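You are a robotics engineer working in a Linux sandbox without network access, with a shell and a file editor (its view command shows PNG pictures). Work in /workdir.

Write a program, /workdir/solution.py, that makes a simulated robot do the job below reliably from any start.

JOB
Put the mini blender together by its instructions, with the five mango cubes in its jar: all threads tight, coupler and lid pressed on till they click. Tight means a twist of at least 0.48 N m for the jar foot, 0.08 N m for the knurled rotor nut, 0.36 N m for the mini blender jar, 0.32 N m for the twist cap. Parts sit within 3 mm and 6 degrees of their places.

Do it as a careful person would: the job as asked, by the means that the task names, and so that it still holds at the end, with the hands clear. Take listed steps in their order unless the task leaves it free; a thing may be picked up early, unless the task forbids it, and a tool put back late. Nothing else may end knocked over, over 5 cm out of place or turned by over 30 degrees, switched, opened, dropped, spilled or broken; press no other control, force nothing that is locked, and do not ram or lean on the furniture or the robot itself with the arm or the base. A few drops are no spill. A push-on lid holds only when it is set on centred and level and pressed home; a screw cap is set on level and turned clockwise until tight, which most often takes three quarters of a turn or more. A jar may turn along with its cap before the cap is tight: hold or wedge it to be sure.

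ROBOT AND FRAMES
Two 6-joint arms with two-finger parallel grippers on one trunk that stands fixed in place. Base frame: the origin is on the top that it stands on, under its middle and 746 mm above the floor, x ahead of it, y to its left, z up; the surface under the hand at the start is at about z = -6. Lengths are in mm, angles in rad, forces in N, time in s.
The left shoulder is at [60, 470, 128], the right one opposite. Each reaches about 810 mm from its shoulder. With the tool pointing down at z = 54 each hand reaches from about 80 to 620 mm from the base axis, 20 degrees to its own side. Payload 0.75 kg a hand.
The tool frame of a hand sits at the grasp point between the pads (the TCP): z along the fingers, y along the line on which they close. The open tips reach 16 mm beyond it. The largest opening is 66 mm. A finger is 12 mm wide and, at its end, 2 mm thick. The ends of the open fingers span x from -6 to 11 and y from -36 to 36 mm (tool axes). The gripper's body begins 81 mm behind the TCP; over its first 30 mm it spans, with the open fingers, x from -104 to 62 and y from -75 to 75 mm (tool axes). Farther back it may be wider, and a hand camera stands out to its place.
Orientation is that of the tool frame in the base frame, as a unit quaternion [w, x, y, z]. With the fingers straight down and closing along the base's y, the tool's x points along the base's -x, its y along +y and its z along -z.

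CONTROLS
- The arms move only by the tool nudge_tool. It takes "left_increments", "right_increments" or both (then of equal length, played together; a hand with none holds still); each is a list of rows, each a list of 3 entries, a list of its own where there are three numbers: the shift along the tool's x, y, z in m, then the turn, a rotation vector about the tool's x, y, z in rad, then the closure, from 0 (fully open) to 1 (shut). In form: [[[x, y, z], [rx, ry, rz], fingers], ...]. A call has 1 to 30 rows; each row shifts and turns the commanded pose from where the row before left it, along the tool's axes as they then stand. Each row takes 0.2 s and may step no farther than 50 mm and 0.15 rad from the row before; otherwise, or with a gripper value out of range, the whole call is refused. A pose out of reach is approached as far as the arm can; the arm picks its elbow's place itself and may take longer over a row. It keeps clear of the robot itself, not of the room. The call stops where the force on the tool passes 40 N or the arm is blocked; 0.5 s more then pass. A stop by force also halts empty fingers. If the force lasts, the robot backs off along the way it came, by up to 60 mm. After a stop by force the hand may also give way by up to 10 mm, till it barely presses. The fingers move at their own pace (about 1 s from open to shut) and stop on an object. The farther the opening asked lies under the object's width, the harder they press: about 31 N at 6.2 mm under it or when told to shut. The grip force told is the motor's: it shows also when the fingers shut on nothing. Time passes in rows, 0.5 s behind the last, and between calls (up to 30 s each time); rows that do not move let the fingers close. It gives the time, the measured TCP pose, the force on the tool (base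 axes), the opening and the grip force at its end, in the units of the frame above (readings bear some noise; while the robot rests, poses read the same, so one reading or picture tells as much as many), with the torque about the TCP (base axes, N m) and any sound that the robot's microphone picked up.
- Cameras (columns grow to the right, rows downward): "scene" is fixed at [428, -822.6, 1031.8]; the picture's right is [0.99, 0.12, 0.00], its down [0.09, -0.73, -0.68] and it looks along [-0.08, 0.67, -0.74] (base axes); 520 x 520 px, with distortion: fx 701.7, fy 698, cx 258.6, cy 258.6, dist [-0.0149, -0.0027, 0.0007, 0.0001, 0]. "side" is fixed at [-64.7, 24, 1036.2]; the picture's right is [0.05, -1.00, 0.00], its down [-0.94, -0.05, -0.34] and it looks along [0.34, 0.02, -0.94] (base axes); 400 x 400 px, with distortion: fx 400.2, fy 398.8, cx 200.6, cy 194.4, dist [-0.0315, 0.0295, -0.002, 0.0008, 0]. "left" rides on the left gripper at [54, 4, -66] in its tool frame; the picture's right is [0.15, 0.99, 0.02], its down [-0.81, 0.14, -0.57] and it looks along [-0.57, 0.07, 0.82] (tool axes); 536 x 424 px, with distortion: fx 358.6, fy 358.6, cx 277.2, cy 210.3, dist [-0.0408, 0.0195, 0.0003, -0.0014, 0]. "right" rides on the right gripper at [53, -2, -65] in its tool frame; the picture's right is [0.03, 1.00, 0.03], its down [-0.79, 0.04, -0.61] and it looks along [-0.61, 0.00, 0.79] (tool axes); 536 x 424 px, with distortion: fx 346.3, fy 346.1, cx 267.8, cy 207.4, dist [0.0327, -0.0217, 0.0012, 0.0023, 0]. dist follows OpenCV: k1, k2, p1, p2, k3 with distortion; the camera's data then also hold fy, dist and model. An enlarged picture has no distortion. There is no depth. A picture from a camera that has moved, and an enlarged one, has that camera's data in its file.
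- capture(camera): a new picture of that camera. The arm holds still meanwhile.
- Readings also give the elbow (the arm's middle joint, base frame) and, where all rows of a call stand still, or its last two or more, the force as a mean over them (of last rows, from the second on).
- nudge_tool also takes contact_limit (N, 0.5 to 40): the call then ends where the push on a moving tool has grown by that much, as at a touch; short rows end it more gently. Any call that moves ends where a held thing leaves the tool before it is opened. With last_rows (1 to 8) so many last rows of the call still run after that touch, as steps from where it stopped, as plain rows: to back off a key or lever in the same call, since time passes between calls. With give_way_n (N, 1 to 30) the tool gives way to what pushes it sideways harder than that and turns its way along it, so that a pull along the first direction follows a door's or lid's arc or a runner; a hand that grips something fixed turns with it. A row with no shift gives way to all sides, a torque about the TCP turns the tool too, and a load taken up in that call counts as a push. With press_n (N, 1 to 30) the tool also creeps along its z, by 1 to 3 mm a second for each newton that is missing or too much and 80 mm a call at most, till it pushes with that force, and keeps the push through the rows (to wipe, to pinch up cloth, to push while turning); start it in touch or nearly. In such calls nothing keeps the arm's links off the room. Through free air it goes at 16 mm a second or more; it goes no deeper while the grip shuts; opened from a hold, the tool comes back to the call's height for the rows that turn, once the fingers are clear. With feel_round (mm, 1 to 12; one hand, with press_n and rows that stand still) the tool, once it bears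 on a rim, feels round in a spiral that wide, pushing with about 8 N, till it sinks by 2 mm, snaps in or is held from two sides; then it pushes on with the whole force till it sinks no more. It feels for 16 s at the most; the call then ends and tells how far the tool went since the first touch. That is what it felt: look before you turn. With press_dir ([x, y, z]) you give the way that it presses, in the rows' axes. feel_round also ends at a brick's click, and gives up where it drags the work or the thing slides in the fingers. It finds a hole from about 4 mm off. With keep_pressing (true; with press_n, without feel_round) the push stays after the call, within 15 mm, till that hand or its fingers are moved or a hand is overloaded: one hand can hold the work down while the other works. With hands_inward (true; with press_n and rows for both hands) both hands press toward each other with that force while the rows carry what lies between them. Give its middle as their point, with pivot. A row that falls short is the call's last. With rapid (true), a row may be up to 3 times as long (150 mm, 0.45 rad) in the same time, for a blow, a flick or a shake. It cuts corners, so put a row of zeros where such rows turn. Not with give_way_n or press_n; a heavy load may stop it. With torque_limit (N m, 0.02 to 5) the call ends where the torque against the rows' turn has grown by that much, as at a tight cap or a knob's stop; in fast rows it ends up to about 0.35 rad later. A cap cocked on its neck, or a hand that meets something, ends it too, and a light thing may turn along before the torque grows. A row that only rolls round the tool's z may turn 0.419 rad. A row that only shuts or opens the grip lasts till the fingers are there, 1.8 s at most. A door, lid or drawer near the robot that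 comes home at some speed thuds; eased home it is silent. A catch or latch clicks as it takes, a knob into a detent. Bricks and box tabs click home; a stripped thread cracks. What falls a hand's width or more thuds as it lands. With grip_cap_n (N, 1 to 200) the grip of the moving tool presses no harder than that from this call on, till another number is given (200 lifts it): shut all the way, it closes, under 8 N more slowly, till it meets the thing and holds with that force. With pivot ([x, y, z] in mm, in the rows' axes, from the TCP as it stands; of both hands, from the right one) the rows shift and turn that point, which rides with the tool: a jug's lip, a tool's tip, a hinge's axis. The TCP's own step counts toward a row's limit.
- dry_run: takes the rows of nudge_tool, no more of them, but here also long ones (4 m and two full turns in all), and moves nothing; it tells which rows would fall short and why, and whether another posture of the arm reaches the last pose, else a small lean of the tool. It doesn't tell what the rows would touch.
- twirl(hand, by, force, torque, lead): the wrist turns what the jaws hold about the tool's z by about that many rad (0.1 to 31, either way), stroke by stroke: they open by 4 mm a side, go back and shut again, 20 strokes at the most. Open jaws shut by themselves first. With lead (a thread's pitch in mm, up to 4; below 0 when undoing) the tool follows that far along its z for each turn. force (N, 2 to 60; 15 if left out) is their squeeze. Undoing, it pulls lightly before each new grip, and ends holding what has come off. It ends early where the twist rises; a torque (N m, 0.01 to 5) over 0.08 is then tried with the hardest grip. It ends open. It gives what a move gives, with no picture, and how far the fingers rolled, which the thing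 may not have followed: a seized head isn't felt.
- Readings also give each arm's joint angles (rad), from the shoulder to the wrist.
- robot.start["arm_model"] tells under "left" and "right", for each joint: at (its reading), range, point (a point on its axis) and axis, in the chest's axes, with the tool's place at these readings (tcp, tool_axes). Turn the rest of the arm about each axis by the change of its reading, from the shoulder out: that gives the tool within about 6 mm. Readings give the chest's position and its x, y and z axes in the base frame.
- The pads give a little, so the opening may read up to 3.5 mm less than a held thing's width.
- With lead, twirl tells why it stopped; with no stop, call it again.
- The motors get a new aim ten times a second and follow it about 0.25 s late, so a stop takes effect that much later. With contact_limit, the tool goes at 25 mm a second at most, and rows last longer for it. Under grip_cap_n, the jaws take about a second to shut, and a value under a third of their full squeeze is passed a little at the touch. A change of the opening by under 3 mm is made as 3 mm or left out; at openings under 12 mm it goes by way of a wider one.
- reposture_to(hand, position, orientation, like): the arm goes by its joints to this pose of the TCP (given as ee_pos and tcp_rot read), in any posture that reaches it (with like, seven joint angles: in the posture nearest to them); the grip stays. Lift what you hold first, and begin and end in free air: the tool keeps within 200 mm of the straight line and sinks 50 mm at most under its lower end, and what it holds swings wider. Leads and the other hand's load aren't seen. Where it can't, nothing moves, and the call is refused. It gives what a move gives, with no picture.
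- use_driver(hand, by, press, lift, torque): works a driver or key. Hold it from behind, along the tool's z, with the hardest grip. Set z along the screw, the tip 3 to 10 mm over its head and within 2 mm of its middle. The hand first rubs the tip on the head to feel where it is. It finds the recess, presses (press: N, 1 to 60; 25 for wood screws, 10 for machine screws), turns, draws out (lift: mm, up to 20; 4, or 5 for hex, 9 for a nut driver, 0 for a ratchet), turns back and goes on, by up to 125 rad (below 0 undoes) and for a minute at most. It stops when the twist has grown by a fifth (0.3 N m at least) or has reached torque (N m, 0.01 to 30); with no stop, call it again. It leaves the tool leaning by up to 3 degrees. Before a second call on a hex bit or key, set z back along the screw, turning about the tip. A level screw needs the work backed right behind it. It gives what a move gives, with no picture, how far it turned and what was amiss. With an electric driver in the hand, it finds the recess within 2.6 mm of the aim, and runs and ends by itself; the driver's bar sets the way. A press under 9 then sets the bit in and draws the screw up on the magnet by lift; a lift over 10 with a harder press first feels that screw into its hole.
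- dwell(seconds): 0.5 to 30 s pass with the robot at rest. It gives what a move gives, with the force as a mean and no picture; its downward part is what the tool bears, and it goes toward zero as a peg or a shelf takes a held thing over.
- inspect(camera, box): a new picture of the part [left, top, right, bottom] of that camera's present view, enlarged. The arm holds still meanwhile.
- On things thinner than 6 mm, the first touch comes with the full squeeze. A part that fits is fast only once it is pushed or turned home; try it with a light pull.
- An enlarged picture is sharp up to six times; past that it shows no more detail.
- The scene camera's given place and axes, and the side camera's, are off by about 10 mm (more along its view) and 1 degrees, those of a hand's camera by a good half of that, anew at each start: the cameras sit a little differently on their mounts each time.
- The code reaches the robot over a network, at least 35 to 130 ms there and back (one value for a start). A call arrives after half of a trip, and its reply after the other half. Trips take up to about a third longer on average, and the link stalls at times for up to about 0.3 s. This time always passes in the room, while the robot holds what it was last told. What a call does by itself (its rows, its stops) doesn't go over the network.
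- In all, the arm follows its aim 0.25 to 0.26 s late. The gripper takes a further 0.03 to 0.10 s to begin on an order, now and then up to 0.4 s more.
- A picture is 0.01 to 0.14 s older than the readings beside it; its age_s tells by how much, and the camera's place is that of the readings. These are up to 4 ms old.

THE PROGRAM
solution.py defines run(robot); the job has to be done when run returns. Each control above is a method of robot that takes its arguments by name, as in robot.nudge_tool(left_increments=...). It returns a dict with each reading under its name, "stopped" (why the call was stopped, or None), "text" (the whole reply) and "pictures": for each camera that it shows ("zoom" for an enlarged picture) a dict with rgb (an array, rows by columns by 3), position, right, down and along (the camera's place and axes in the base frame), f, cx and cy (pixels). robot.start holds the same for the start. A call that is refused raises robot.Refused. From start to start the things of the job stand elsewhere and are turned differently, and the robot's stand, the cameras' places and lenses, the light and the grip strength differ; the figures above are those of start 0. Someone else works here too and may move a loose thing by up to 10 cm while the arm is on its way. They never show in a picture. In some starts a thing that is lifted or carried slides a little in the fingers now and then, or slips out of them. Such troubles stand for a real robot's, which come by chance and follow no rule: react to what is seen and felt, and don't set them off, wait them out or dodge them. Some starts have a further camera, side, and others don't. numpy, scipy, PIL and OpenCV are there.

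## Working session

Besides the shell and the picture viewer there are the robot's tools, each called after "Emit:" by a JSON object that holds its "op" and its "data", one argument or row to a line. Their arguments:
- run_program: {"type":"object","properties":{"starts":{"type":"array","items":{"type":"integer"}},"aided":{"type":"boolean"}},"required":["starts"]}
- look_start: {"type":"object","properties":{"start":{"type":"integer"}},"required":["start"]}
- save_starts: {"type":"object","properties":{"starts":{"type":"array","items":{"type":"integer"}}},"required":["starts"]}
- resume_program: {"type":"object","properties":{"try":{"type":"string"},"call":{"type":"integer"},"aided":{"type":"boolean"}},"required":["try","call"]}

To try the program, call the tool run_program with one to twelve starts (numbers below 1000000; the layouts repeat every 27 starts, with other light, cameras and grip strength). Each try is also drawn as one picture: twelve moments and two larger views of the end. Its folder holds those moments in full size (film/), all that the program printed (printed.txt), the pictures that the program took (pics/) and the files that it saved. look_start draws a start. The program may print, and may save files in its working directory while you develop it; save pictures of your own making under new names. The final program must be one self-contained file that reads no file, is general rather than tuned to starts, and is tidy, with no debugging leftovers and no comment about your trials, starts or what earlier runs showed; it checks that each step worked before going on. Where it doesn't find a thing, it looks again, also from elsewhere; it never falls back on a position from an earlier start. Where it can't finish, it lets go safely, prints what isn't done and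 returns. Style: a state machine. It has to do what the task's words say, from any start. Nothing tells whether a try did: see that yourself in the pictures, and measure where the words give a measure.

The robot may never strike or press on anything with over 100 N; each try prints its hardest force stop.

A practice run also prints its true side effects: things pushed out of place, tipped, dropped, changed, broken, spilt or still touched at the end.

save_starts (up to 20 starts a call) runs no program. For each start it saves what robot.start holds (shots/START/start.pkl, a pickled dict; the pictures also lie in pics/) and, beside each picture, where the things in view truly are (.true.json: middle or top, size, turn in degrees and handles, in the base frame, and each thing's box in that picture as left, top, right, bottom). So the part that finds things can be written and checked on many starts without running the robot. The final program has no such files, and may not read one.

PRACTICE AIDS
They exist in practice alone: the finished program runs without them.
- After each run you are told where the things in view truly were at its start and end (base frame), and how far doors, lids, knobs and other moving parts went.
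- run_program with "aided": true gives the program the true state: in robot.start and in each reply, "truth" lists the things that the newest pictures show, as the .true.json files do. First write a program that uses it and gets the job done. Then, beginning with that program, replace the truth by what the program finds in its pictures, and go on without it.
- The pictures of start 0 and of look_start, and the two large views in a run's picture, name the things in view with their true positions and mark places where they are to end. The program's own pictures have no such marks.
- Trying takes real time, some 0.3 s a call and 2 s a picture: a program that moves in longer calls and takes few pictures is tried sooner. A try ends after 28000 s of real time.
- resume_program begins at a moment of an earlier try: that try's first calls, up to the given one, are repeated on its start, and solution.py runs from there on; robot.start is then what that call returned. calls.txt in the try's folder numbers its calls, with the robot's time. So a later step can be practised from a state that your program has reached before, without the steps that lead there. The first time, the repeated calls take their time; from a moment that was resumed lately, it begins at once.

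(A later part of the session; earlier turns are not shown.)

```bash
cd /workdir && cat src/p20_shapes.py src/p30_arm.py
```

```text
# ---------------------------------------------------------------- the hand

OPENING = 66.0
TIP = np.array([3.8, 0.0, 16.0])            # between the fingertips, in the tool frame


def tool_axes(yaw, lean=0.0):
    """Fingers down and closing level, the camera looking toward yaw, the tips swung that way by lean."""
    return rot(yaw * UP) @ rot(-lean * Y_AXIS) @ np.diag([-1.0, 1.0, -1.0])


def tool_at(tip, axes):
    return pose(axes, tip - axes @ TIP)


def backed(tool, way=40.0):
    return tool @ shift(z=-way)


def cuboid(low, high):
    return np.stack(np.meshgrid(*zip(low, high)), -1).reshape(-1, 3).astype(float)


def drum(radius, bottom, top, sides=48):
    return np.array([radius * heading(2 * np.pi * k / sides) + z * UP for k in range(sides) for z in (bottom, top)])


def finger_corners(opening, side):
    """One finger in the tool frame: four corners for each section, from its tip to its root."""
    sections = [(16, -1.1, 8.65, -0.25, 1.3), (-24, -16.2, 16.75, 4.1, 18.7), (-55, -27, 26, 6, 29),
                (-80, -16, 22, 6, 28)]
    return np.array([(x, side * (y + opening / 2), z) for z, x0, x1, y0, y1 in sections
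                     for x, y in ((x0, y0), (x1, y0), (x1, y1), (x0, y1))])


def fingers_outline(opening):
    """The fingers' outline as the hand's own camera sees it."""
    lines = []
    for side in (1, -1):
        chain = finger_corners(opening, side)[[6, 2, 1, 0, 4]][::side]
        lines += [(start, end, LIGHTER) for start, end in zip(chain, chain[1:])]
    return Shape(lines=lines, faint=0.01)


@lru_cache(maxsize=None)
def fingers(opening):
    return [Block(finger_corners(opening, side), 1.0) for side in (1, -1)]


def spread_in_bore(radius, depth, lean, farthest=40.0):
    """How far ahead of a bore's axis the fingertips have most room at a depth, and the opening that fills it."""
    corners = finger_corners(0, 1)
    outer = (np.linspace(corners[[2, 3]], corners[[6, 7]], 41), np.linspace(corners[[6, 7]], corners[[10, 11]], 32))
    points = (np.vstack(outer).reshape(-1, 3) - TIP) @ tool_axes(0, lean).T
    points = points[points[:, 2] < depth]
    ahead = np.linspace(-farthest, farthest, 161)
    room = (np.sqrt(np.maximum(radius ** 2 - (points[:, 0] + ahead[:, None]) ** 2, 0)) - points[:, 1]).min(1)
    return ahead[room.argmax()], 2 * room.max()


HAND_BODY = [Block(cuboid((-20, -76, -106), (36, 76, -80))),        # the fingers' rail
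             Block(cuboid((-108, -23, -134), (-28, 23, -92))),      # the housing on its back
             Block(cuboid((30, -12, -92), (64, 12, -68))),          # the camera
             Block(cuboid((-32, -32, -235), (28, 32, -106)))]       # the wrist


# ---------------------------------------------------------------- the parts at their mean size

class Grip(NamedTuple):
    """A way to take a part, with the fingers closing along its y or spreading in a bore."""

    width: float                            # of what lies between the fingers, or of the bore
    tip: float                              # the fingertips' height on the part
    top: float                              # the upper edge of the gripped faces
    yaws: tuple = tuple(range(0, 360, 5))   # the turns of the hand about the part that will do, in degrees
    aside: float = 0.0                      # how far from the part's axis it is taken
    spare: float = 14.0                     # the room left for the fingers to come in
    force: float = 200.0
    inside: bool = False
    leans: tuple = (-1.0, 1.0)              # the least and the most that the hand may lean
    drawback: float = 0.0                   # against the part's other grips

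    def hold(self, lean, scale):
        """The tool's pose on the part, and the opening that it is held with."""
        tip = self.tip * scale + 4.9 * abs(np.sin(lean))
        depth = self.top * scale - tip
        ahead, opening = depth / 2 * np.tan(lean), self.width * scale
        if self.inside:
            ahead, opening = spread_in_bore(opening / 2, depth, lean)
        return tool_at(np.array([ahead, self.aside * scale, tip]), tool_axes(0, lean)), opening

    def loosened(self, opening):
        return float(np.clip(opening + (-self.spare if self.inside else self.spare), 0, OPENING))


class Part:
    """A kind of part. Heights are those of its bottom.

    grips:   those that it is carried with
    turning: those that it is turned with, if others
    seat:    above the base's bottom, once it is home
    rests:   above that, when it is set in but not yet fastened
    entry:   above that, when it has missed its opening
    play:    how far off its axis it may be set in
    levels:  above the table, about where it may lie
    twist:   the torque (N m) that makes it tight, with some to spare
    turn:    about how far (rad) it has to be turned
    push:    the force (N) that holds the blender down meanwhile
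    carries: whether the next parts are lined up by it
    sure:    the share of its edges that nothing else bears out
    landmark: the edges by which it is first picked out, if others
    built_in: those that it shows on the blender, if others
    """

    def __init__(self, name, shape, outline, grips=(), turning=(), seat=0.0, rests=0.0, entry=0.0, play=1.2,
                 levels=(6,), fastening="lay", twist=0.0, turn=0.0, push=0.0, carries=False, sure=0.65,
                 landmark=None, built_in=None):
        self.name, self.shape, self.landmark, self.built_in = name, shape, landmark or shape, built_in or shape
        self.grips, self.turning = grips, turning or grips
        self.body, self.height = Block(outline), outline[:, 2].max()
        self.swept = Block(np.vstack([apply(spin(k * np.pi / 6), outline) for k in range(12)]))
        self.girth, self.sure, self.levels = outline[:, 1].max(), sure, levels
        self.seat, self.rests, self.entry, self.play = seat, rests, entry, play
        self.fastening, self.twist, self.turn, self.push, self.carries = fastening, twist, turn, push, carries


def section(*corners):
    return [start + end for start, end in zip(corners, corners[1:])]


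def strip(start, end, half_width, heights, turn=0.0, sides=(0, 1, 2, 3)):
    """The sides of a rectangle that runs outward along x, turned about z."""
    corners = apply(spin(turn), [(start, -half_width, heights[0]), (end, -half_width, heights[1]),
                                 (end, half_width, heights[1]), (start, half_width, heights[0])])
    return [(corners[i], corners[(i + 1) % 4], ANY) for i in sides]


def rounded(low, high, radius):
    """The corners of a cuboid with rounded edges."""
    out = unit(np.array(list(product((-1, -0.5, -0.01, 0.01, 0.5, 1), repeat=3))))
    return np.where(out > 0, np.subtract(high, radius), np.add(low, radius)) + radius * out


BASE = Part(
    "base",
    Shape(walls=section((0, 84.6), (35.9, 84.6), (37.9, 96.2), (43.8, 96.2), (45.1, 84.6), (52, 83), (58, 72),
                        (61.7, 55), (67.3, 18), (67.3, 8)),
          rings=[(43.8, 96.2, ANY), (37.9, 96.2, ANY), (45.1, 84.6, LIGHTER), (35.9, 84.6, -LIGHTER),
                 (3.65, 92.1, REDDER), (67.3, 8, ANY)]),
    np.vstack([drum(78, 0, 55, 12), drum(48, 0, 97, 12)]), carries=True)
COUPLER = Part(
    "coupler",
    Shape(walls=section((0, 11.9), (12.5, 11.9), (12.5, 0)),
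          rings=[(12.5, 11.9, ANY), (12.5, 0, ANY)],
          lines=[line for k in range(6) for line in strip(5.35, 11.95, 1.37, (15.25, 15.25), k * np.pi / 3)],
          period=np.pi / 3),
    drum(13, 0, 15.3, 12), [Grip(25, 4.5, 11.9)], seat=85.3, rests=1.2, entry=6.8, play=0.8,
    fastening="press", sure=0.76)
FOOT = Part(
    "jar foot",
    Shape(walls=section((0, 50), (2.9, 49), (2.9, 25), (7.4, 25), (7.4, 22.2), (37, 22.2), (37, 33), (38.8, 37.5),
                        (41.1, 37.5), (40.5, 17), (35.6, 11), (35.6, 0)),
          rings=[(41.1, 37.5, ANY), (38.8, 37.5, ANY), (29, 22.2, -LIGHTER), (7.4, 25, ANY), (40.5, 17, ANY),
                 (35.6, 0, LIGHTER)],
          flanks=[(2.9, 27, 2.9, 48, ANY)]),
    np.vstack([drum(42, 0, 37.5, 12), [(0, 0, 50)]]),
    [Grip(4.3, 25, 37.5, aside=side * 39) for side in (1, -1)], [Grip(76, 24.5, 37.5, inside=True, leans=(0.4, 1))],
    seat=87, rests=1.4, entry=10.9, fastening="screw", twist=0.56, turn=1.9, push=18, carries=True)
ROTOR = Part(
    "rotor",
    Shape(walls=section((3.3, 15.4), (8.7, 15.4), (8.7, 0)),
          rings=[(8.7, 15.4, ANY), (3.3, 15.4, LIGHTER)],
          lines=[line for turn in (0, np.pi) for line in strip(8.7, 24.3, 3.55, (8.6, 13.8), turn, (0, 1, 2))
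                 + strip(8.7, 25.8, 3.55, (2.2, 2.2), turn + np.pi / 2, (0, 1, 2))],
          period=np.pi),
    drum(26, 0, 15.4, 12), [Grip(17.4, 5.5, 15.4, (0, 20, 160, 180, 200, 340))],
    seat=112.4, entry=23.5, play=0.8, sure=0.72)
NUT = Part(
    "rotor nut",
    Shape(walls=section((0, 15.9), (5.2, 15.9), (8.9, 13.3), (9.1, 0)),
          rings=[(8.85, 13.3, ANY), (5.15, 15.9, ANY), (9, 0, -WARMER)],
          flanks=[(9, 0, 8.85, 13.3, -WARMER)]),
    drum(9.5, 0, 15.9, 12), [Grip(18.2, 4, 13.3, force=27)], seat=128, rests=6.3, entry=8.3,
    fastening="screw", play=0.8, twist=0.11, turn=43, push=8, sure=0.7)
RING = Part(
    "sealing ring",
    Shape(walls=section((30.1, 0), (30.1, 4), (36.2, 4), (36.2, 0)),
          rings=[(36.2, 4, ANY), (36.2, 0, -WARMER), (30.1, 4, ANY), (30.1, 0, WARMER)]),
    drum(37, 0, 4, 12), [Grip(6.1, -1, 4, (75, 90, 105, 255, 270, 285), aside=33.2, spare=9)],
    seat=109.1, entry=15.4, fastening="drop", levels=(28, 4))
MOUTH = [Grip(82.4, 103, 130, spare=16, inside=True), Grip(82.4, 112, 130, spare=16, inside=True, drawback=0.5)]
JAR_RIM = [(44.25, 130, -LIGHTER), (41.35, 130, LIGHTER)]
JAR = Part(
    "jar",
    Shape(rings=JAR_RIM + [(35.6, 0, ANY), (32.5, 0, ANY)],
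          flanks=[(42.2, 40, 44.25, 128, ANY)],
          rods=[((47, 0, 113), (62, 0, 113), 6, LIGHTER), ((76.4, 0, 98), (76.4, 0, 72), 6, LIGHTER),
                ((62, 0, 55.3), (47, 0, 55.3), 6, LIGHTER)],
          period=2 * np.pi, enough=0.35),
    np.vstack([drum(45, 0, 130, 12), cuboid((70, -6, 50), (83, 6, 119))]),
    [Grip(3, 114, 130, tuple(side * np.arange(-40, 221, 5)), aside=side * 42.7, spare=18) for side in (1, -1)],
    [grip._replace(leans=(-0.3, 0.6)) for grip in MOUTH],
    seat=113.1, rests=3.3, entry=9.7, fastening="screw", twist=0.45, turn=5.4, push=14, carries=True, sure=0.5,
    landmark=Shape(rings=JAR_RIM),
    built_in=Shape(walls=section((0, 50), (41, 50), (41, 30), (39.5, 11.4)),     # the filling, on the foot and collar
                   rings=JAR_RIM + [(41.1, 11.4, ANY), (40.5, -9.1, ANY), (43.8, -16.9, ANY), (45.1, -28.5, LIGHTER)],
                   flanks=[(42.2, 40, 44.25, 128, ANY), (40.5, -9.1, 41.1, 11.4, LIGHTER)]))
CUBE = Part(
    "mango cube",
    Shape(lumps=[(rounded((-9.6, -9.6, 0), (9.6, 9.6, 20.2), 3), -(REDDER + WARMER + LIGHTER / 2) / 1.4)],
          period=np.pi / 2, enough=0.45, vague=0.4, faint=0.015),
    cuboid((-10.4, -10.4, 0), (10.4, 10.4, 20.7)), [Grip(20.5, 7, 20.7, (0, 90, 180, 270), force=4)],
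    seat=JAR.seat + JAR.height, fastening="fill", sure=0.55)
LID = Part(
    "lid",
    Shape(walls=section((0, 5), (21.9, 5), (21.9, 30.8), (26.5, 30.8), (26.8, 14.4), (47.13, 14.4), (47.13, 9.9),
                        (40, 9.9), (40, 0)),
          rings=[(47.13, 14.4, ANY), (47.13, 9.9, LIGHTER), (26.5, 30.8, ANY), (21.9, 30.8, ANY), (26.8, 14.4, ANY)]),
    np.vstack([drum(48, 0, 14.4, 12), drum(27, 0, 30.8, 12)]), [Grip(53, 17.5, 30.8)],
    seat=233.6, rests=1.5, entry=9.5, fastening="press", carries=True)
CAP_DISCS = [drum(25, 10.3, 13.5), drum(19.9, 0, 10.3)]
CAP = Part(
    "twist cap",
    Shape(lumps=[(lump, ANY) for lump in CAP_DISCS + [rounded((-20, -3.8, 13.5), (20, 3.8, 26.8), 1.2)]],
          period=np.pi, enough=0.48, faint=0.009, blur=1.7),
    np.vstack([drum(25.5, 0, 13.5, 12), cuboid((-20, -4, 13), (20, 4, 26.8))]),
    [Grip(7.6, 15.5, 26.8, (0, 180)), Grip(39.5, 15.5, 26.8, (90, 270), spare=12, drawback=0.5)],
    seat=254.8, rests=3, entry=9.6, fastening="screw", twist=0.38, turn=1.9, push=10, sure=0.55,
    landmark=Shape(lumps=[(disc, -REDDER - LIGHTER / 2) for disc in CAP_DISCS]))

STEPS = [COUPLER, FOOT, ROTOR, NUT, RING, JAR] + [CUBE] * 5 + [LID, CAP]


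# ---------------------------------------------------------------- the arms

FLANGE = np.array([[0, 0, 1], [0, 1, 0], [-1, 0, 0]], float)        # tool axes on the last link
STIFFNESS = np.array([70, 235, 235, 70, 70, 9.5])                   # N m per rad
LOWEST = np.array([-2.3, -1.8, 0.3, -1.5, 0.2, -2.98])              # the joint angles that are used
HIGHEST = np.array([2.3, -0.1, 2.75, 1.5, 2.18, 2.98])
TRUST_IN_STRAIN = np.array([0, 0.5, 0.4, 0.3, 0.3, 0])
STILL = [0.0, 0.0, 0.0]


class Trouble(Exception):
    """A step did not go as it should."""


class Link:
    """The robot and its newest readings."""

    def __init__(self, robot):
        self.robot = robot
        self.readings = {key: value for key, value in robot.start.items() if key != "pictures"}
        self.heard = ""

    def call(self, control, **arguments):
        try:
            reply = getattr(self.robot, control)(**arguments)
        except self.robot.Refused as refusal:
            raise Trouble(f"{control} was refused: {refusal}") from None
        self.readings.update({key: value for key, value in reply.items() if key != "pictures"})
        self.heard += " ".join(str(value) for key, value in reply.items() if "sound" in key or "heard" in key)
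        return reply


class Arm:
    """One arm. Its joint angles are those that the motors report; poses are where the tool truly is."""

    def __init__(self, link, name):
        self.link, self.name = link, name
        model = link.readings["arm_model"][name]
        shoulder, elbow, wrist = np.array(model["point"])[[1, 3, 5]]
        self.shoulder = shoulder + link.readings["chest position"]
        self.lengths = np.linalg.norm([elbow - shoulder, wrist - elbow, model["tcp"] - wrist], axis=1)
        self.errors = np.zeros(9)           # of the six joints' zeros and of the shoulder's place
        self.aim = self.joints              # where the joints would come to rest in free air
        self.departure = self.joints        # where they stood before the last move
        self.side = np.zeros(6)             # the way each joint was last driven
        self.lead = np.zeros(6)             # how far the command lies beyond the aim, to push
        self.jaws = OPENING                 # the opening asked for
        self.load = np.zeros((0, 3))        # points on the skin of what it carries
        self.ran_into_something = False

    def reading(self, what):
        return np.array(self.link.readings[f"{self.name}_{what}"], float)

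    @property
    def read_pose(self):
        rotation = Rotation.from_quat(np.roll(self.reading("tcp_rot"), -1)).as_matrix()
        return pose(rotation, self.reading("ee_pos"))

    @property
    def joints(self):
        return self.backward(self.read_pose)

    @property
    def frame(self):
        return self.true_pose(self.joints)

    @property
    def opening(self):
        return float(self.reading("opening"))

    @property
    def skin(self):
        blocks = HAND_BODY + fingers(round(self.opening)) + fingers(round(self.jaws))
        return np.vstack([block.skin for block in blocks] + [self.load])

    def bodies(self):
        frame = self.frame
        return [(block, frame) for block in fingers(self.opening) + HAND_BODY]

    def links(self, joints):
        """The frame behind each joint."""
        frames, frame = [], shift(*self.shoulder)
        turns = rot(np.array([UP, Y_AXIS, Y_AXIS, X_AXIS, Y_AXIS, X_AXIS]) * joints[:, None])
        for turn, length in zip(turns, (0, 0, self.lengths[0], self.lengths[1], 0, self.lengths[2])):
            frame = frame @ pose(turn, (length, 0, 0))
            frames.append(frame)
        return frames

    def forward(self, joints):
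        return self.links(joints)[-1] @ pose(FLANGE)

    def backward(self, frame, least_elbow=0.0):
        """Joint angles for a pose, elbow up, or for the nearest pose with the elbow bent enough."""
        upper, fore, hand = self.lengths
        wrist = frame[:3, 3] - hand * frame[:3, 2] - self.shoulder
        elbow = np.arccos(np.clip((wrist @ wrist - upper ** 2 - fore ** 2) / (2 * upper * fore), -1, 1))
        elbow = max(elbow, least_elbow)
        pitch = -np.arctan2(wrist[2], np.hypot(*wrist[:2]))
        pitch -= np.arctan2(fore * np.sin(elbow), upper + fore * np.cos(elbow))
        rest = (rot(bearing(wrist) * UP) @ rot((pitch + elbow) * Y_AXIS)).T @ frame[:3, :3] @ FLANGE.T
        return np.array([bearing(wrist), pitch, elbow, np.arctan2(rest[1, 0], -rest[2, 0]),
                         np.arccos(np.clip(rest[0, 0], -1, 1)), np.arctan2(rest[0, 1], rest[0, 2])])

    def jacobian(self, joints, point):
        frames = self.links(joints)
        axes = np.array([frame[:3, k] for frame, k in zip(frames, (2, 1, 1, 0, 1, 0))])
        return np.vstack([np.cross(axes, point - np.array(frames)[:, :3, 3]).T, axes.T])

    def true_pose(self, joints, errors=None):
        errors = self.errors if errors is None else errors
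        return shift(*errors[6:]) @ self.forward(joints + errors[:6])

    def joints_for(self, frame):
        return np.clip(self.backward(shift(*-self.errors[6:]) @ frame, LOWEST[2]) - self.errors[:6], LOWEST, HIGHEST)

    def leeway(self, frame):
        """How far (rad) a pose keeps the joints from their ends and from awkward postures."""
        joints = self.joints_for(frame)
        elbow_out = np.cos(joints[1]) * np.sin(joints[0]) * np.sign(self.shoulder[1])
        return min(np.minimum(joints - LOWEST, HIGHEST - joints).min() - 0.07, 0.18 - elbow_out)

    @staticmethod
    def overhang(joints):
        """The lever (m) with which the arm weighs on its shoulder."""
        return abs(0.306 * np.cos(joints[1]) + 0.2 * np.cos(joints[1] + joints[2]))

    def slack(self, joints):
        """How far each joint sags, and how far its friction holds it back."""
        load = self.overhang(joints)
        return (np.array([0, 0.002 + 0.038 * load, 0.009, 0, 0, 0]),
                np.array([0.002, 0.001 + 0.032 * load, 0.0065, 0.0028, 0.0028, 0.0028]))

    @property
    def command(self):
        sag, play = self.slack(self.aim)
        return self.forward(self.aim - sag + self.side * play + self.lead)

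    @property
    def strain(self):
        """The way in which each motor is felt to pull against its joint's friction, from -1 to 1."""
        joints = self.joints
        rates, load = self.jacobian(joints, self.links(joints)[4][:3, 3]), self.overhang(joints)
        torques = np.r_[self.reading("wrist_force") @ rates[:3, :3] / 1000, self.reading("torque") @ rates[3:, 3:]]
        return np.clip(([0, 1.7 * load, 0.1, 0, 0, 0] - torques) / [0.2, 0.6 + 3.4 * load, 1, 0.08, 0.23, 0.03], -1, 1)

    def anchor(self):
        """After a move through free air, take the joints to be where the command puts them."""
        reckoned = np.clip(self.side + (self.aim - self.joints) / self.slack(self.aim)[1], -1.3, 1.3)
        self.aim, self.side = self.joints, reckoned + TRUST_IN_STRAIN * (self.strain - reckoned)

    def send(self, path, rest=1, eager=1000.0, press=0.0, at=STILL, **options):
        """Drive to these joint angles one after the other, pressing down (N) at a point.

        Returns why the arm stopped, if it did."""
        rows, closure, self.departure = [], float(1 - self.jaws / OPENING), self.joints
        for joints in path:
            way = joints - self.aim
            more = -press / 1000 * self.jacobian(joints + self.errors[:6], at)[2] / STIFFNESS - self.lead
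            rates = [self.jacobian(via, self.forward(via)[:3, 3]) @ (way + more)
                     for via in np.linspace(self.aim, joints, 3)]
            count = int((np.linalg.norm(np.reshape(rates, (-1, 2, 3)), axis=2) / [26, 0.1]).max()) + 1
            for _ in range(count):
                before, self.aim, self.lead = self.command, self.aim + way / count, self.lead + more / count
                self.side = np.clip(self.side + np.clip(eager * way, -1.3, 1.3),
                                    np.minimum(self.side, -1), np.maximum(self.side, 1))
                step = twist_of(inverse(before) @ self.command)
                rows.append([(step[:3] / 1000).tolist(), step[3:].tolist(), closure])
        rows += [[STILL, STILL, closure]] * rest
        for first in range(0, len(rows), 30):
            reply = self.link.call("nudge_tool", **{f"{self.name}_increments": rows[first:first + 30]}, **options)
            if reply["stopped"]:
                self.aim, self.lead, self.side = self.joints, np.zeros(6), np.divide(*self.slack(self.joints))
                return reply["stopped"]
        return None

    def route(self, goals, step=26.0):
        """Joint angles along a way through some poses: straight where it is short, else round the shoulder."""
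        path = [self.aim]
        for goal in goals:
            start, end = path[-1], self.joints_for(goal)
            begin, finish = self.true_pose(start)[:3, 3], self.true_pose(end)[:3, 3]
            count = int(max(np.linalg.norm(finish - begin) / step, np.abs(end - start).max() / 0.09) + 0.999)
            straight = [2] if apart(begin, finish) > 80 else [0, 1, 2]
            for share in np.arange(1, count + 1) / count:
                via = self.true_pose(start + share * (end - start))
                via[straight, 3] = (begin + share * (finish - begin))[straight]
                path.append(self.joints_for(via))
        return path[1:]

    def go(self, path, **options):
        """Drive along a way on which nothing should be met."""
        stopped = self.send(path, **options)
        self.ran_into_something = bool(stopped)
        if stopped:
            raise Trouble(stopped)

    def move(self, goal, step=26.0):
        self.go(self.route([goal], step))

    def miss(self, goal):
        """The shift of the fingertips and the turn that would take the tool to a pose."""
        frame = self.frame
        return np.r_[apply(goal, TIP) - apply(frame, TIP), rotvec(goal[:3, :3] @ frame[:3, :3].T)]

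    def settle(self, goal, across=0.6, height=1.5, turn=0.015, tries=10):
        """In free air, correct the tool's pose till it is within these bounds, reversing few joints."""
        bounds, distances = np.array([across, across, height, turn, turn, turn]), []
        for _ in range(tries):
            self.anchor()
            miss = self.miss(goal) / bounds
            if max(np.hypot(*miss[:2]), abs(miss[2]), np.linalg.norm(miss[3:])) < 1:
                break
            distances.append(np.linalg.norm(self.miss(goal)[:3]))
            if len(distances) > 2 and min(distances[-2:]) > max(3.5, distances[-3] / 2):
                self.ran_into_something = True
                raise Trouble("the hand met something")
            rates = self.jacobian(self.aim, apply(goal, TIP)) / bounds[:, None]
            way = np.linalg.solve(rates, miss)
            moving = np.ones(6, bool)
            for joint in np.argsort(np.abs(way)):
                fewer = moving & (np.arange(6) != joint)
                trial = np.linalg.lstsq(rates * fewer, miss, rcond=None)[0]
                if way[joint] * self.side[joint] < 0 and np.linalg.norm(rates @ trial - miss) < 0.6:
                    moving, way = fewer, trial
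            self.go([self.aim + 0.4 * way, self.aim + 0.8 * way], rest=0)

    def relax(self):
        """Take the push off whatever the hand bears on, without moving."""
        self.send(np.linspace(self.aim, self.joints, 4)[1:], eager=0)

    def grip(self, opening, force=200):
        self.jaws = opening
        self.send([], rest=5, grip_cap_n=force)
```

```bash
cd /workdir && cat src/p40_survey.py src/p50_room.py src/p60_finder.py
```

```text
# ---------------------------------------------------------------- the hand cameras and self-calibration

class Camera:
    """The camera that rides on an arm."""

    def __init__(self, arm, other_arm):
        self.arm, self.other_arm = arm, other_arm
        self.lens = View(arm.link.robot.start["pictures"][arm.name])
        self.given = inverse(arm.read_pose) @ self.lens.frame       # its pose in the tool frame, as told
        self.mount = self.given
        self.errors = np.zeros(6)
        self.joints = arm.joints                                    # at its last picture

    def place(self, joints, errors=None, arm_errors=None):
        return self.arm.true_pose(joints, arm_errors) @ motion(self.errors if errors is None else errors) @ self.mount

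    def covers(self, points, tool):
        """The share of some points that lie within its picture with the tool at a pose."""
        self.lens.frame = tool @ self.mount
        return self.lens.sees(points).mean()

    def look(self, points=None, margin=0.0, behind=()):
        """A new view: the whole picture, or the part around some points, enlarged."""
        if points is None:
            picture = self.arm.link.call("capture", camera=self.arm.name)["pictures"][self.arm.name]
        else:
            box = self.box(np.vstack([points + way for way in ball(0, margin)]))
            picture = self.arm.link.call("inspect", camera=self.arm.name, box=box)["pictures"]["zoom"]
        view = View(picture)
        self.joints = self.arm.backward(view.frame @ inverse(self.given))
        view.frame = self.place(self.joints)
        view.blockers = [*self.arm.bodies()[:2], *self.other_arm.bodies(), *behind]
        return view

    def box(self, points):
        self.lens.frame = self.place(self.arm.joints)
        size = self.lens.size
        pixels = np.clip(self.lens.pixels(points), 0, size)
        half = size / 2 * np.clip((np.ptp(pixels, axis=0) / size).max(), 1 / 6, 1)
        middle = np.clip((pixels.min(0) + pixels.max(0)) / 2, half, size - half)
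        return [int(round(edge)) for edge in np.r_[middle - half, middle + half]]

    def look_for(self, shape, guess, radius, tilt=0.01, any_turn=False, behind=()):
        """Where a shape is near a guess. If it is not seen there, the estimate has no support and tells nothing."""
        points, guesses = apply(guess, shape.points), [guess]
        if self.covers(points, self.arm.frame) > 0.25:
            if any_turn:
                points = apply(guess, drum(shape.radius, 0, shape.points[:, 2].max()))
                guesses = [guess @ turn for turn in shape.turns(max(3, radius / 4))]
            view = self.look(points, radius + 3, behind)
            found = match(view, shape, guesses, radius, tilt)
            #D seen(self, view, shape, guess, found, radius, tilt, any_turn)
            if found.support > shape.enough:
                return found
        return unseen(guess)

    def find_mount(self):
        """Place the camera by the outline of the open fingers; returns the covariance left, or None."""
        view = self.look()
        view.frame, view.blockers = self.given, []
        outline, spread = fingers_outline(self.arm.opening), np.array([5, 5, 8, 0.007, 0.007, 0.007])
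        depths = [shift(*depth * view.frame[:3, 2]) for depth in np.arange(-27, 28, 3)]
        starts = search(view, outline, depths, grid(18, 1) @ view.frame[:3, :3].T, 1, 0.03, 6)
        fits = [fit(view, outline, start, spread, anchor=np.eye(4)) for _, start in starts]
        frame, information, support, _ = max(fits, key=lambda found: found[2])
        #D log('mount', self.arm.name, round(support, 2), frame[:3, 3]); draw(view, [(outline, frame)], 'mount')
        if support < 0.88:
            return None
        self.mount = inverse(frame) @ self.given
        return np.linalg.inv(information / 4 + np.diag(spread ** -2.0)) + np.diag([0.3, 0.1, 0.3, 0, 0, 0]) ** 2


class Survey:
    """Least squares over sightings of upright parts, for the errors of the arms and cameras,
    the size of the parts and the places where they stand."""

    def __init__(self, arms):
        self.sightings, self.slots = [], {}
        self.values, self.expected, self.prior = np.zeros(0), np.zeros(0), np.zeros((0, 0))
        self.unknown("scale", [1.0], np.diag([0.025]) ** 2)
        for arm in arms:
            self.unknown(arm, np.zeros(9), np.diag([0.014, 0.008, 0.01, 0.05, 0.05, 0.05, 3, 3, 2]) ** 2)

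    def unknown(self, key, value, covariance):
        self.slots[key] = len(self.values) + np.arange(len(value))
        self.values, self.expected = np.r_[self.values, value], np.r_[self.expected, value]
        self.prior = block_diag(self.prior, np.linalg.inv(covariance))

    def __getitem__(self, key):
        return self.values[self.slots[key]]

    @property
    def scale(self):
        return self["scale"][0]

    @staticmethod
    def misfit(sighting, values):
        """How far a sighted part is from standing upright at its landmark."""
        seen = sighting["seen"]
        camera = sighting["camera"].place(sighting["joints"], values[4:10], values[10:])
        frame = camera @ pose(seen[:3, :3], seen[:3, 3] * values[0])
        return np.r_[frame[:3, 3] - values[1:4], -frame[1, 2], frame[0, 2]]

    def linearise(self, sighting):
        values = self.values[sighting["slots"]]
        here = self.misfit(sighting, values)
        sighting["rates"] = np.array([self.misfit(sighting, values + 1e-5 * axis) - here
                                      for axis in np.eye(len(values))]).T / 1e-5

    def add(self, landmark, camera, found):
        """Take in what a camera has just seen; False if it does not agree with the sightings so far."""
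        if landmark not in self.slots:
            self.unknown(landmark, found.place, np.eye(3) * 100 ** 2)
        seen, noise = inverse(camera.place(camera.joints)) @ found.frame, found.doubt[:5, :5]
        slots = np.concatenate([self.slots[key] for key in ("scale", landmark, camera, camera.arm)])
        sighting = dict(camera=camera, joints=camera.joints, slots=slots, weight=np.linalg.inv(noise),
                        seen=pose(seen[:3, :3], seen[:3, 3] / self.scale))
        self.linearise(sighting)
        doubt = np.linalg.inv(self.normal_equations()[0])[np.ix_(slots, slots)]
        misfit = self.misfit(sighting, self.values[slots])
        if misfit @ np.linalg.solve(sighting["rates"] @ doubt @ sighting["rates"].T + noise, misfit) > 40:
            return False
        self.sightings.append(sighting)
        self.solve()
        self.linearise(sighting)
        return True

    def normal_equations(self):
        matrix, pull = self.prior.copy(), self.prior @ (self.expected - self.values)
        for sighting in self.sightings:
            slots, rates = sighting["slots"], sighting["rates"]
            misfit = self.misfit(sighting, self.values[slots])
            weight = sighting["weight"] / np.sqrt(1 + misfit @ sighting["weight"] @ misfit / 10)
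            matrix[np.ix_(slots, slots)] += rates.T @ weight @ rates
            pull[slots] -= rates.T @ weight @ misfit
        return matrix, pull

    def solve(self):
        for _ in range(4):
            self.values = self.values + np.linalg.solve(*self.normal_equations())
        for key in self.slots:
            if isinstance(key, (Arm, Camera)):
                key.errors = self[key]


# ---------------------------------------------------------------- the room and the ways through it

TRUNK = Block(drum(70, 0, 1100, 12) - 20 * X_AXIS)
TURRET = Block(drum(65, 0, 200, 12))
SIDES = [Block(cuboid((-500, side * 585, 0), (1000, side * 900, 900))) for side in (1, -1)]
TRAYS = Block(cuboid((-500, -900, -100), (1000, 900, 14)))
UNSEEN = Block(cuboid((-500, -900, -100), (1000, 900, 135)))
LEAFLET = Block([(x, y, z) for x, z in ((180, 90), (310, 270), (600, 270), (600, 90)) for y in (-330, 200)])
WORKSPACE = Block(np.vstack([drum(60, 0, 1, 12), drum(140, 70, 360, 12)]))      # of a hand that works on a seat


class Obstacles:
    """Convex bodies at their poses."""

    def __init__(self, bodies):
        faces = [block.faces @ inverse(frame) for block, frame in bodies]
        self.faces = np.vstack(faces)
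        self.firsts = np.cumsum([0] + [len(some) for some in faces[:-1]])

    def gap(self, frame, points):
        """About how far some points, given in a frame, keep from all of them."""
        faces = self.faces @ frame
        return np.maximum.reduceat(faces[:, :3] @ points.T + faces[:, 3:], self.firsts).min()


class Thing:
    """A part and the pose in which it was last seen."""

    def __init__(self, part, frame, score=1.0):
        self.part, self.frame = part, frame
        self.score = score                  # above 0 where it surely is that part

    @property
    def place(self):
        return self.frame[:3, 3]


class Room:
    """The arms, the things around them, and moves that keep clear of these."""

    def __init__(self, link):
        self.arms = [Arm(link, name) for name in HANDS]
        self.other = dict(zip(self.arms, self.arms[::-1]))
        self.cameras = {arm: Camera(arm, self.other[arm]) for arm in self.arms}
        self.survey = Survey(self.arms)
        self.fixtures = [(block, np.eye(4)) for block in SIDES + [TRUNK]]
        self.fixtures += [(TURRET, shift(*arm.shoulder[:2])) for arm in self.arms]
        self.floor = UNSEEN, np.eye(4)
        self.table = 0.0
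        self.base = None
        self.built = []                     # the parts that are together, from the base up
        self.loose = []
        self.set_in = None                  # a thing that is on its seat, but not yet done

    @property
    def scale(self):
        return self.survey.scale

    def nearer_arm(self, point):
        return min(self.arms, key=lambda arm: apart(arm.shoulder, point))

    def seat(self, part):
        return raised(self.base.frame, part.seat * self.scale)

    def stack_shape(self, seated):
        """The round edges of what is built, from its topmost carrier up, about the seat of a part."""
        def lifted(shapes, kind):
            return [(r0, z0 + rise, r1, z1 + rise, *rest)
                    for shape, rise in shapes for r0, z0, r1, z1, *rest in getattr(shape, kind)]

        shapes = [(part.built_in, part.seat - seated.seat) for part in self.built]
        shown = shapes[max(k for k, part in enumerate(self.built) if part.carries):]
        if self.set_in:
            shapes.append((self.set_in.part.shape, self.set_in.part.seat - seated.seat))
        rings = [(r, z + rise, look) for shape, rise in shown for r, z, look in shape.rings]
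        return Shape(lifted(shapes, "walls"), rings, lifted(shown, "flanks"), enough=0.42, scale=self.scale)

    def bodies(self, but=None):
        """What stands on the table, but for one thing; the base stands for all that is built."""
        stack = [(part.swept, self.seat(part)) for part in self.built if but is not self.base]
        return self.fixtures + stack + [(thing.part.body, thing.frame) for thing in self.loose if thing is not but]

    def obstacles(self, arm, more=()):
        unfinished = [(self.set_in.part.swept, self.set_in.frame)] if self.set_in else []
        return Obstacles([*self.bodies(), *unfinished, self.floor, *self.other[arm].bodies(), *more])

    def travel(self, arm, goal):
        """Take the tool to a pose by the lowest way that keeps clear of everything."""
        obstacles, skin, start = self.obstacles(arm), arm.skin, arm.true_pose(arm.aim)
        ways = []
        for detour, level in product(([], [self.parked(arm)]), range(0, 440, 40)):
            path = arm.route([raised(via, max(level - via[2, 3], 0)) for via in (start, *detour, goal)] + [goal])
            tools = np.array([arm.true_pose(joints) for joints in [arm.aim] + path])
            gaps = np.array([obstacles.gap(tool, skin) for tool in tools])
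            wanted = [gaps[end] - 4 + 0.3 * np.linalg.norm((tools - tools[end])[:, :3, 3], axis=1) for end in (0, -1)]
            ways.append(((gaps - np.minimum(np.minimum(*wanted), 30)).min(), path))
            if ways[-1][0] > 0:
                break
        to_spare, path = max(ways, key=lambda way: way[0])
        #D log('travel', arm.name, apply(goal, TIP), 'level', level, 'spare', round(to_spare), len(path))
        if to_spare < -18:
            raise Trouble("there is no clear way")
        arm.go(path)
        arm.anchor()

    @staticmethod
    def parked(arm, roll=0.0):
        side = np.sign(arm.shoulder[1])
        return tool_at(arm.shoulder + [250, -70 * side, 170], tool_axes(roll - 0.3 * side))

    def park(self, arm, roll=0.0):
        self.travel(arm, self.parked(arm, roll))

    def face(self, arm, point, distance, lean=0.0, roll=0.0, avoid=()):
        """Bring an arm's camera to look at a point, from as near to the stance asked as it can."""
        camera, obstacles, skin = self.cameras[arm], self.obstacles(arm, avoid), arm.skin
        changes = product(np.arange(-1, 1.01, 0.1), np.arange(-1.2, 1.21, 0.4), np.arange(-1.2, 1.21, 0.3),
                          (0, 0.15, -0.15, 0.3, 0.6))
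        for leaning, rolling, around, farther in sorted(changes, key=lambda c: np.abs(c) @ [1, 0.4, 0.6, 1.3]):
            azimuth = bearing(point - arm.shoulder) + around
            axes = rot(-(lean + leaning) * heading(azimuth + np.pi / 2)) @ tool_axes(azimuth + roll + rolling)
            sight = apply(camera.mount, distance * (1 + farther) * unit(np.array([0, -0.2, 1])))
            tool = pose(axes, point - axes @ sight)
            if arm.leeway(tool) > 0 and obstacles.gap(tool, skin) > 25:
                #D log('face', arm.name, point, distance, np.array([lean, roll]), np.array([leaning, rolling, around, farther]))
                self.travel(arm, tool)
                return camera
        raise Trouble("there is no place to look from")


# ---------------------------------------------------------------- finding the parts

SWEEP = [((x, side * y), side * roll)       # spots of the table, and the hand's roll to look at them with
         for x, y, roll in ((330, 270, 0), (400, 190, 2.6), (210, 300, 0), (190, 170, 0), (60, 270, 0),
                            (430, 340, -2.6), (300, 410, 1.3), (520, 200, -2.6), (300, 120, 1.3))
         for side in (-1, 1)]


def red_patch(view):
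    """The middle of the largest red patch in a picture, if there is one."""
    colours = cv2.GaussianBlur(view.colours, (0, 0), 2)
    red = (np.log(colours[..., 0] / colours[..., 1]) > 0.5).astype(np.uint8)
    _, _, stats, middles = cv2.connectedComponentsWithStats(red)
    areas = stats[1:, cv2.CC_STAT_AREA]
    return middles[1 + areas.argmax()] if areas.max(initial=0) > 1500 else None


class Finder:
    """Keeps the room's knowledge of where things stand up to date."""

    def __init__(self, room):
        self.room = room

    def find_mounts(self):
        room = self.room
        for arm, camera in room.cameras.items():
            for roll in (0, 1, -1, 2, -2):
                room.park(arm, roll)
                doubt = camera.find_mount()
                if doubt is not None:
                    room.survey.unknown(camera, np.zeros(6), doubt)
                    break
            else:
                raise Trouble(f"the {arm.name} camera does not make out its fingers")

    def find_base(self, arm):
        """Look for the base by its colour, and then for the top of what is built."""
        room = self.room
        middle = room.base.place if room.base else np.array([350.0, 0, 0])
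        for aside in ((0, 0, 0), (-70, 0, 0), (0, 120, 0), (0, -120, 0)):
            camera = room.face(arm, middle + aside + 90 * UP, 380, 0.1)
            view = camera.look()
            pixel = red_patch(view)
            if pixel is None:
                continue
            guess = shift(*view.on_level(pixel, room.table + 35)[:2], room.table)
            room.built = room.built or [BASE]
            found = camera.look_for(room.stack_shape(BASE), guess, 60, 0.1)
            if found.support:
                top = apply(found.frame, room.stack_shape(BASE).points.mean(0) * UP)
                room.base = Thing(BASE, shift(*top[:2], found.place[2]))
                return
        raise Trouble("the base is not to be seen")

    def sight(self, arm, thing, stance, radius=14, tilt=0.02):
        """Look at a thing from a stance: a distance, a lean and a roll."""
        camera = self.room.face(arm, thing.place + 0.8 * thing.part.height * UP, *stance)
        shape = thing.part.shape.sized(self.room.scale)
        found = camera.look_for(shape, thing.frame, radius, tilt, any_turn=True)
        return camera.look_for(shape, found.frame, 6, tilt) if found.support and radius > 20 else found

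    def calibrate_on(self, arm, thing, stance, radius):
        """Add a sighting of an upright, round thing to the survey; False if it is not where it was."""
        room = self.room
        found = self.sight(arm, thing, stance, radius, 0.2)
        if found.support < 0.62 or not room.survey.add(thing, room.cameras[arm], found):
            #D log('survey: no', arm.name, thing.part.name, found.support)
            return False
        thing.frame = shift(*room.survey[thing])
        #D log('survey', arm.name, thing.part.name, round(found.support, 2), off(thing.part, thing.frame), round(room.scale, 4), np.degrees(arm.errors[:6]), arm.errors[6:])
        return True

    def survey_base(self, arm):
        """Calibrate an arm by looking at the base from several stances."""
        count = 0
        for stance in 2 * [(230, 0.4, 0), (200, 0.45, 2.5), (180, 0.35, 1), (190, 0.55, -1.3), (180, 0.35, -2.5)]:
            if self.calibrate_on(arm, self.room.base, stance, 45 if count < 3 else 18):
                count += 1
            else:
                self.find_base(arm)
            if count == 5:
                return
        raise Trouble(f"the {arm.name} arm could not be calibrated")

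    def locate(self, arm, thing):
        """Measure a loose thing from two sides. If it is not there, it is struck from the list."""
        known, count = Estimate(thing.frame, [30, 30, 8, 0.002, 0.002, 1]), 0
        for roll in (-1, 1, 0):
            found = self.sight(arm, thing, (150 + 2 * thing.part.girth, 0.05, roll))
            known, count = known.refined(found), count + bool(found.support)
            thing.frame = upright(known.frame)
            if count == 2:
                #D log('located', thing.part.name, off(thing.part, thing.frame))
                return True
        self.room.loose = [other for other in self.room.loose if other is not thing]
        return False

    def lacks(self, part, needed):
        return sum(thing.part is part and thing.score > 0 for thing in self.room.loose) < needed.count(part)

    def rivals(self, part, place):
        """The known things that leave a part no room at a place."""
        return [thing for thing in self.room.loose + [self.room.base]
                if apart(place, thing.place) < 0.65 * (part.girth + thing.part.girth)]

    def hints(self, view, centre, part, count):
        """Poses at which a picture of the table may show a part, with the support for them."""
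        shape, shifts = part.landmark.sized(self.room.scale), grid(300, 3)
        guesses = [shift(*centre + level * UP) @ spin(turn) for level in part.levels
                   for turn in np.unique(np.arange(5) * shape.period / 5)]
        for _, start in search(view, shape, guesses, shifts[view.sees(centre + shifts)], 3, count=count):
            frame, _, support, trace = fit(view, shape, start, [4, 4, 4, 0.01, 0.01, 0.3 if shape.period else 1e-4], 5)
            if trace.share > 0.8 - part.girth / 130 and support > 0.66 * part.sure:
                yield support / part.sure, part, frame

    def scan(self, spot, roll, needed):
        """Look for the parts that are still lacking around one spot of the table."""
        room, centre = self.room, np.r_[spot, self.room.table]
        camera = room.face(room.nearer_arm(centre), centre + 30 * UP, 330, 0.15 * abs(roll), roll)
        view = camera.look()
        hints = [hint for part in dict.fromkeys(needed) if self.lacks(part, needed)
                 for hint in self.hints(view, centre, part, 7 if part in (CUBE, NUT) else 3)]
        #D scanned(view, centre, hints)
        for _, part, frame in sorted(hints, key=lambda hint: -hint[0]):
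            if not self.lacks(part, needed) or any(rival.score > 0 for rival in self.rivals(part, frame[:3, 3])):
                continue
            found = camera.look_for(part.shape.sized(room.scale), frame, 8, any_turn=True)
            frame = upright(Estimate(frame, [9, 9, 4, 0.002, 0.002, 1]).refined(found).frame)
            thing, rivals = Thing(part, frame, found.support - part.sure), self.rivals(part, frame[:3, 3])
            #D log('hint', part.name, round(_ * part.sure, 2), round(found.support, 2), off(part, frame))
            if thing.score > max([-0.1] + [rival.score for rival in rivals]):
                room.loose = [other for other in room.loose if other not in rivals] + [thing]

    def take_stock(self, needed, first=()):
        """Search the table, beginning at some spots, till these parts are found for sure."""
        for spot, roll in [*product(first, (0, 1.5, -2.6)), *SWEEP]:
            if any(self.lacks(part, needed) for part in needed):
                self.scan(spot, roll, needed)
```

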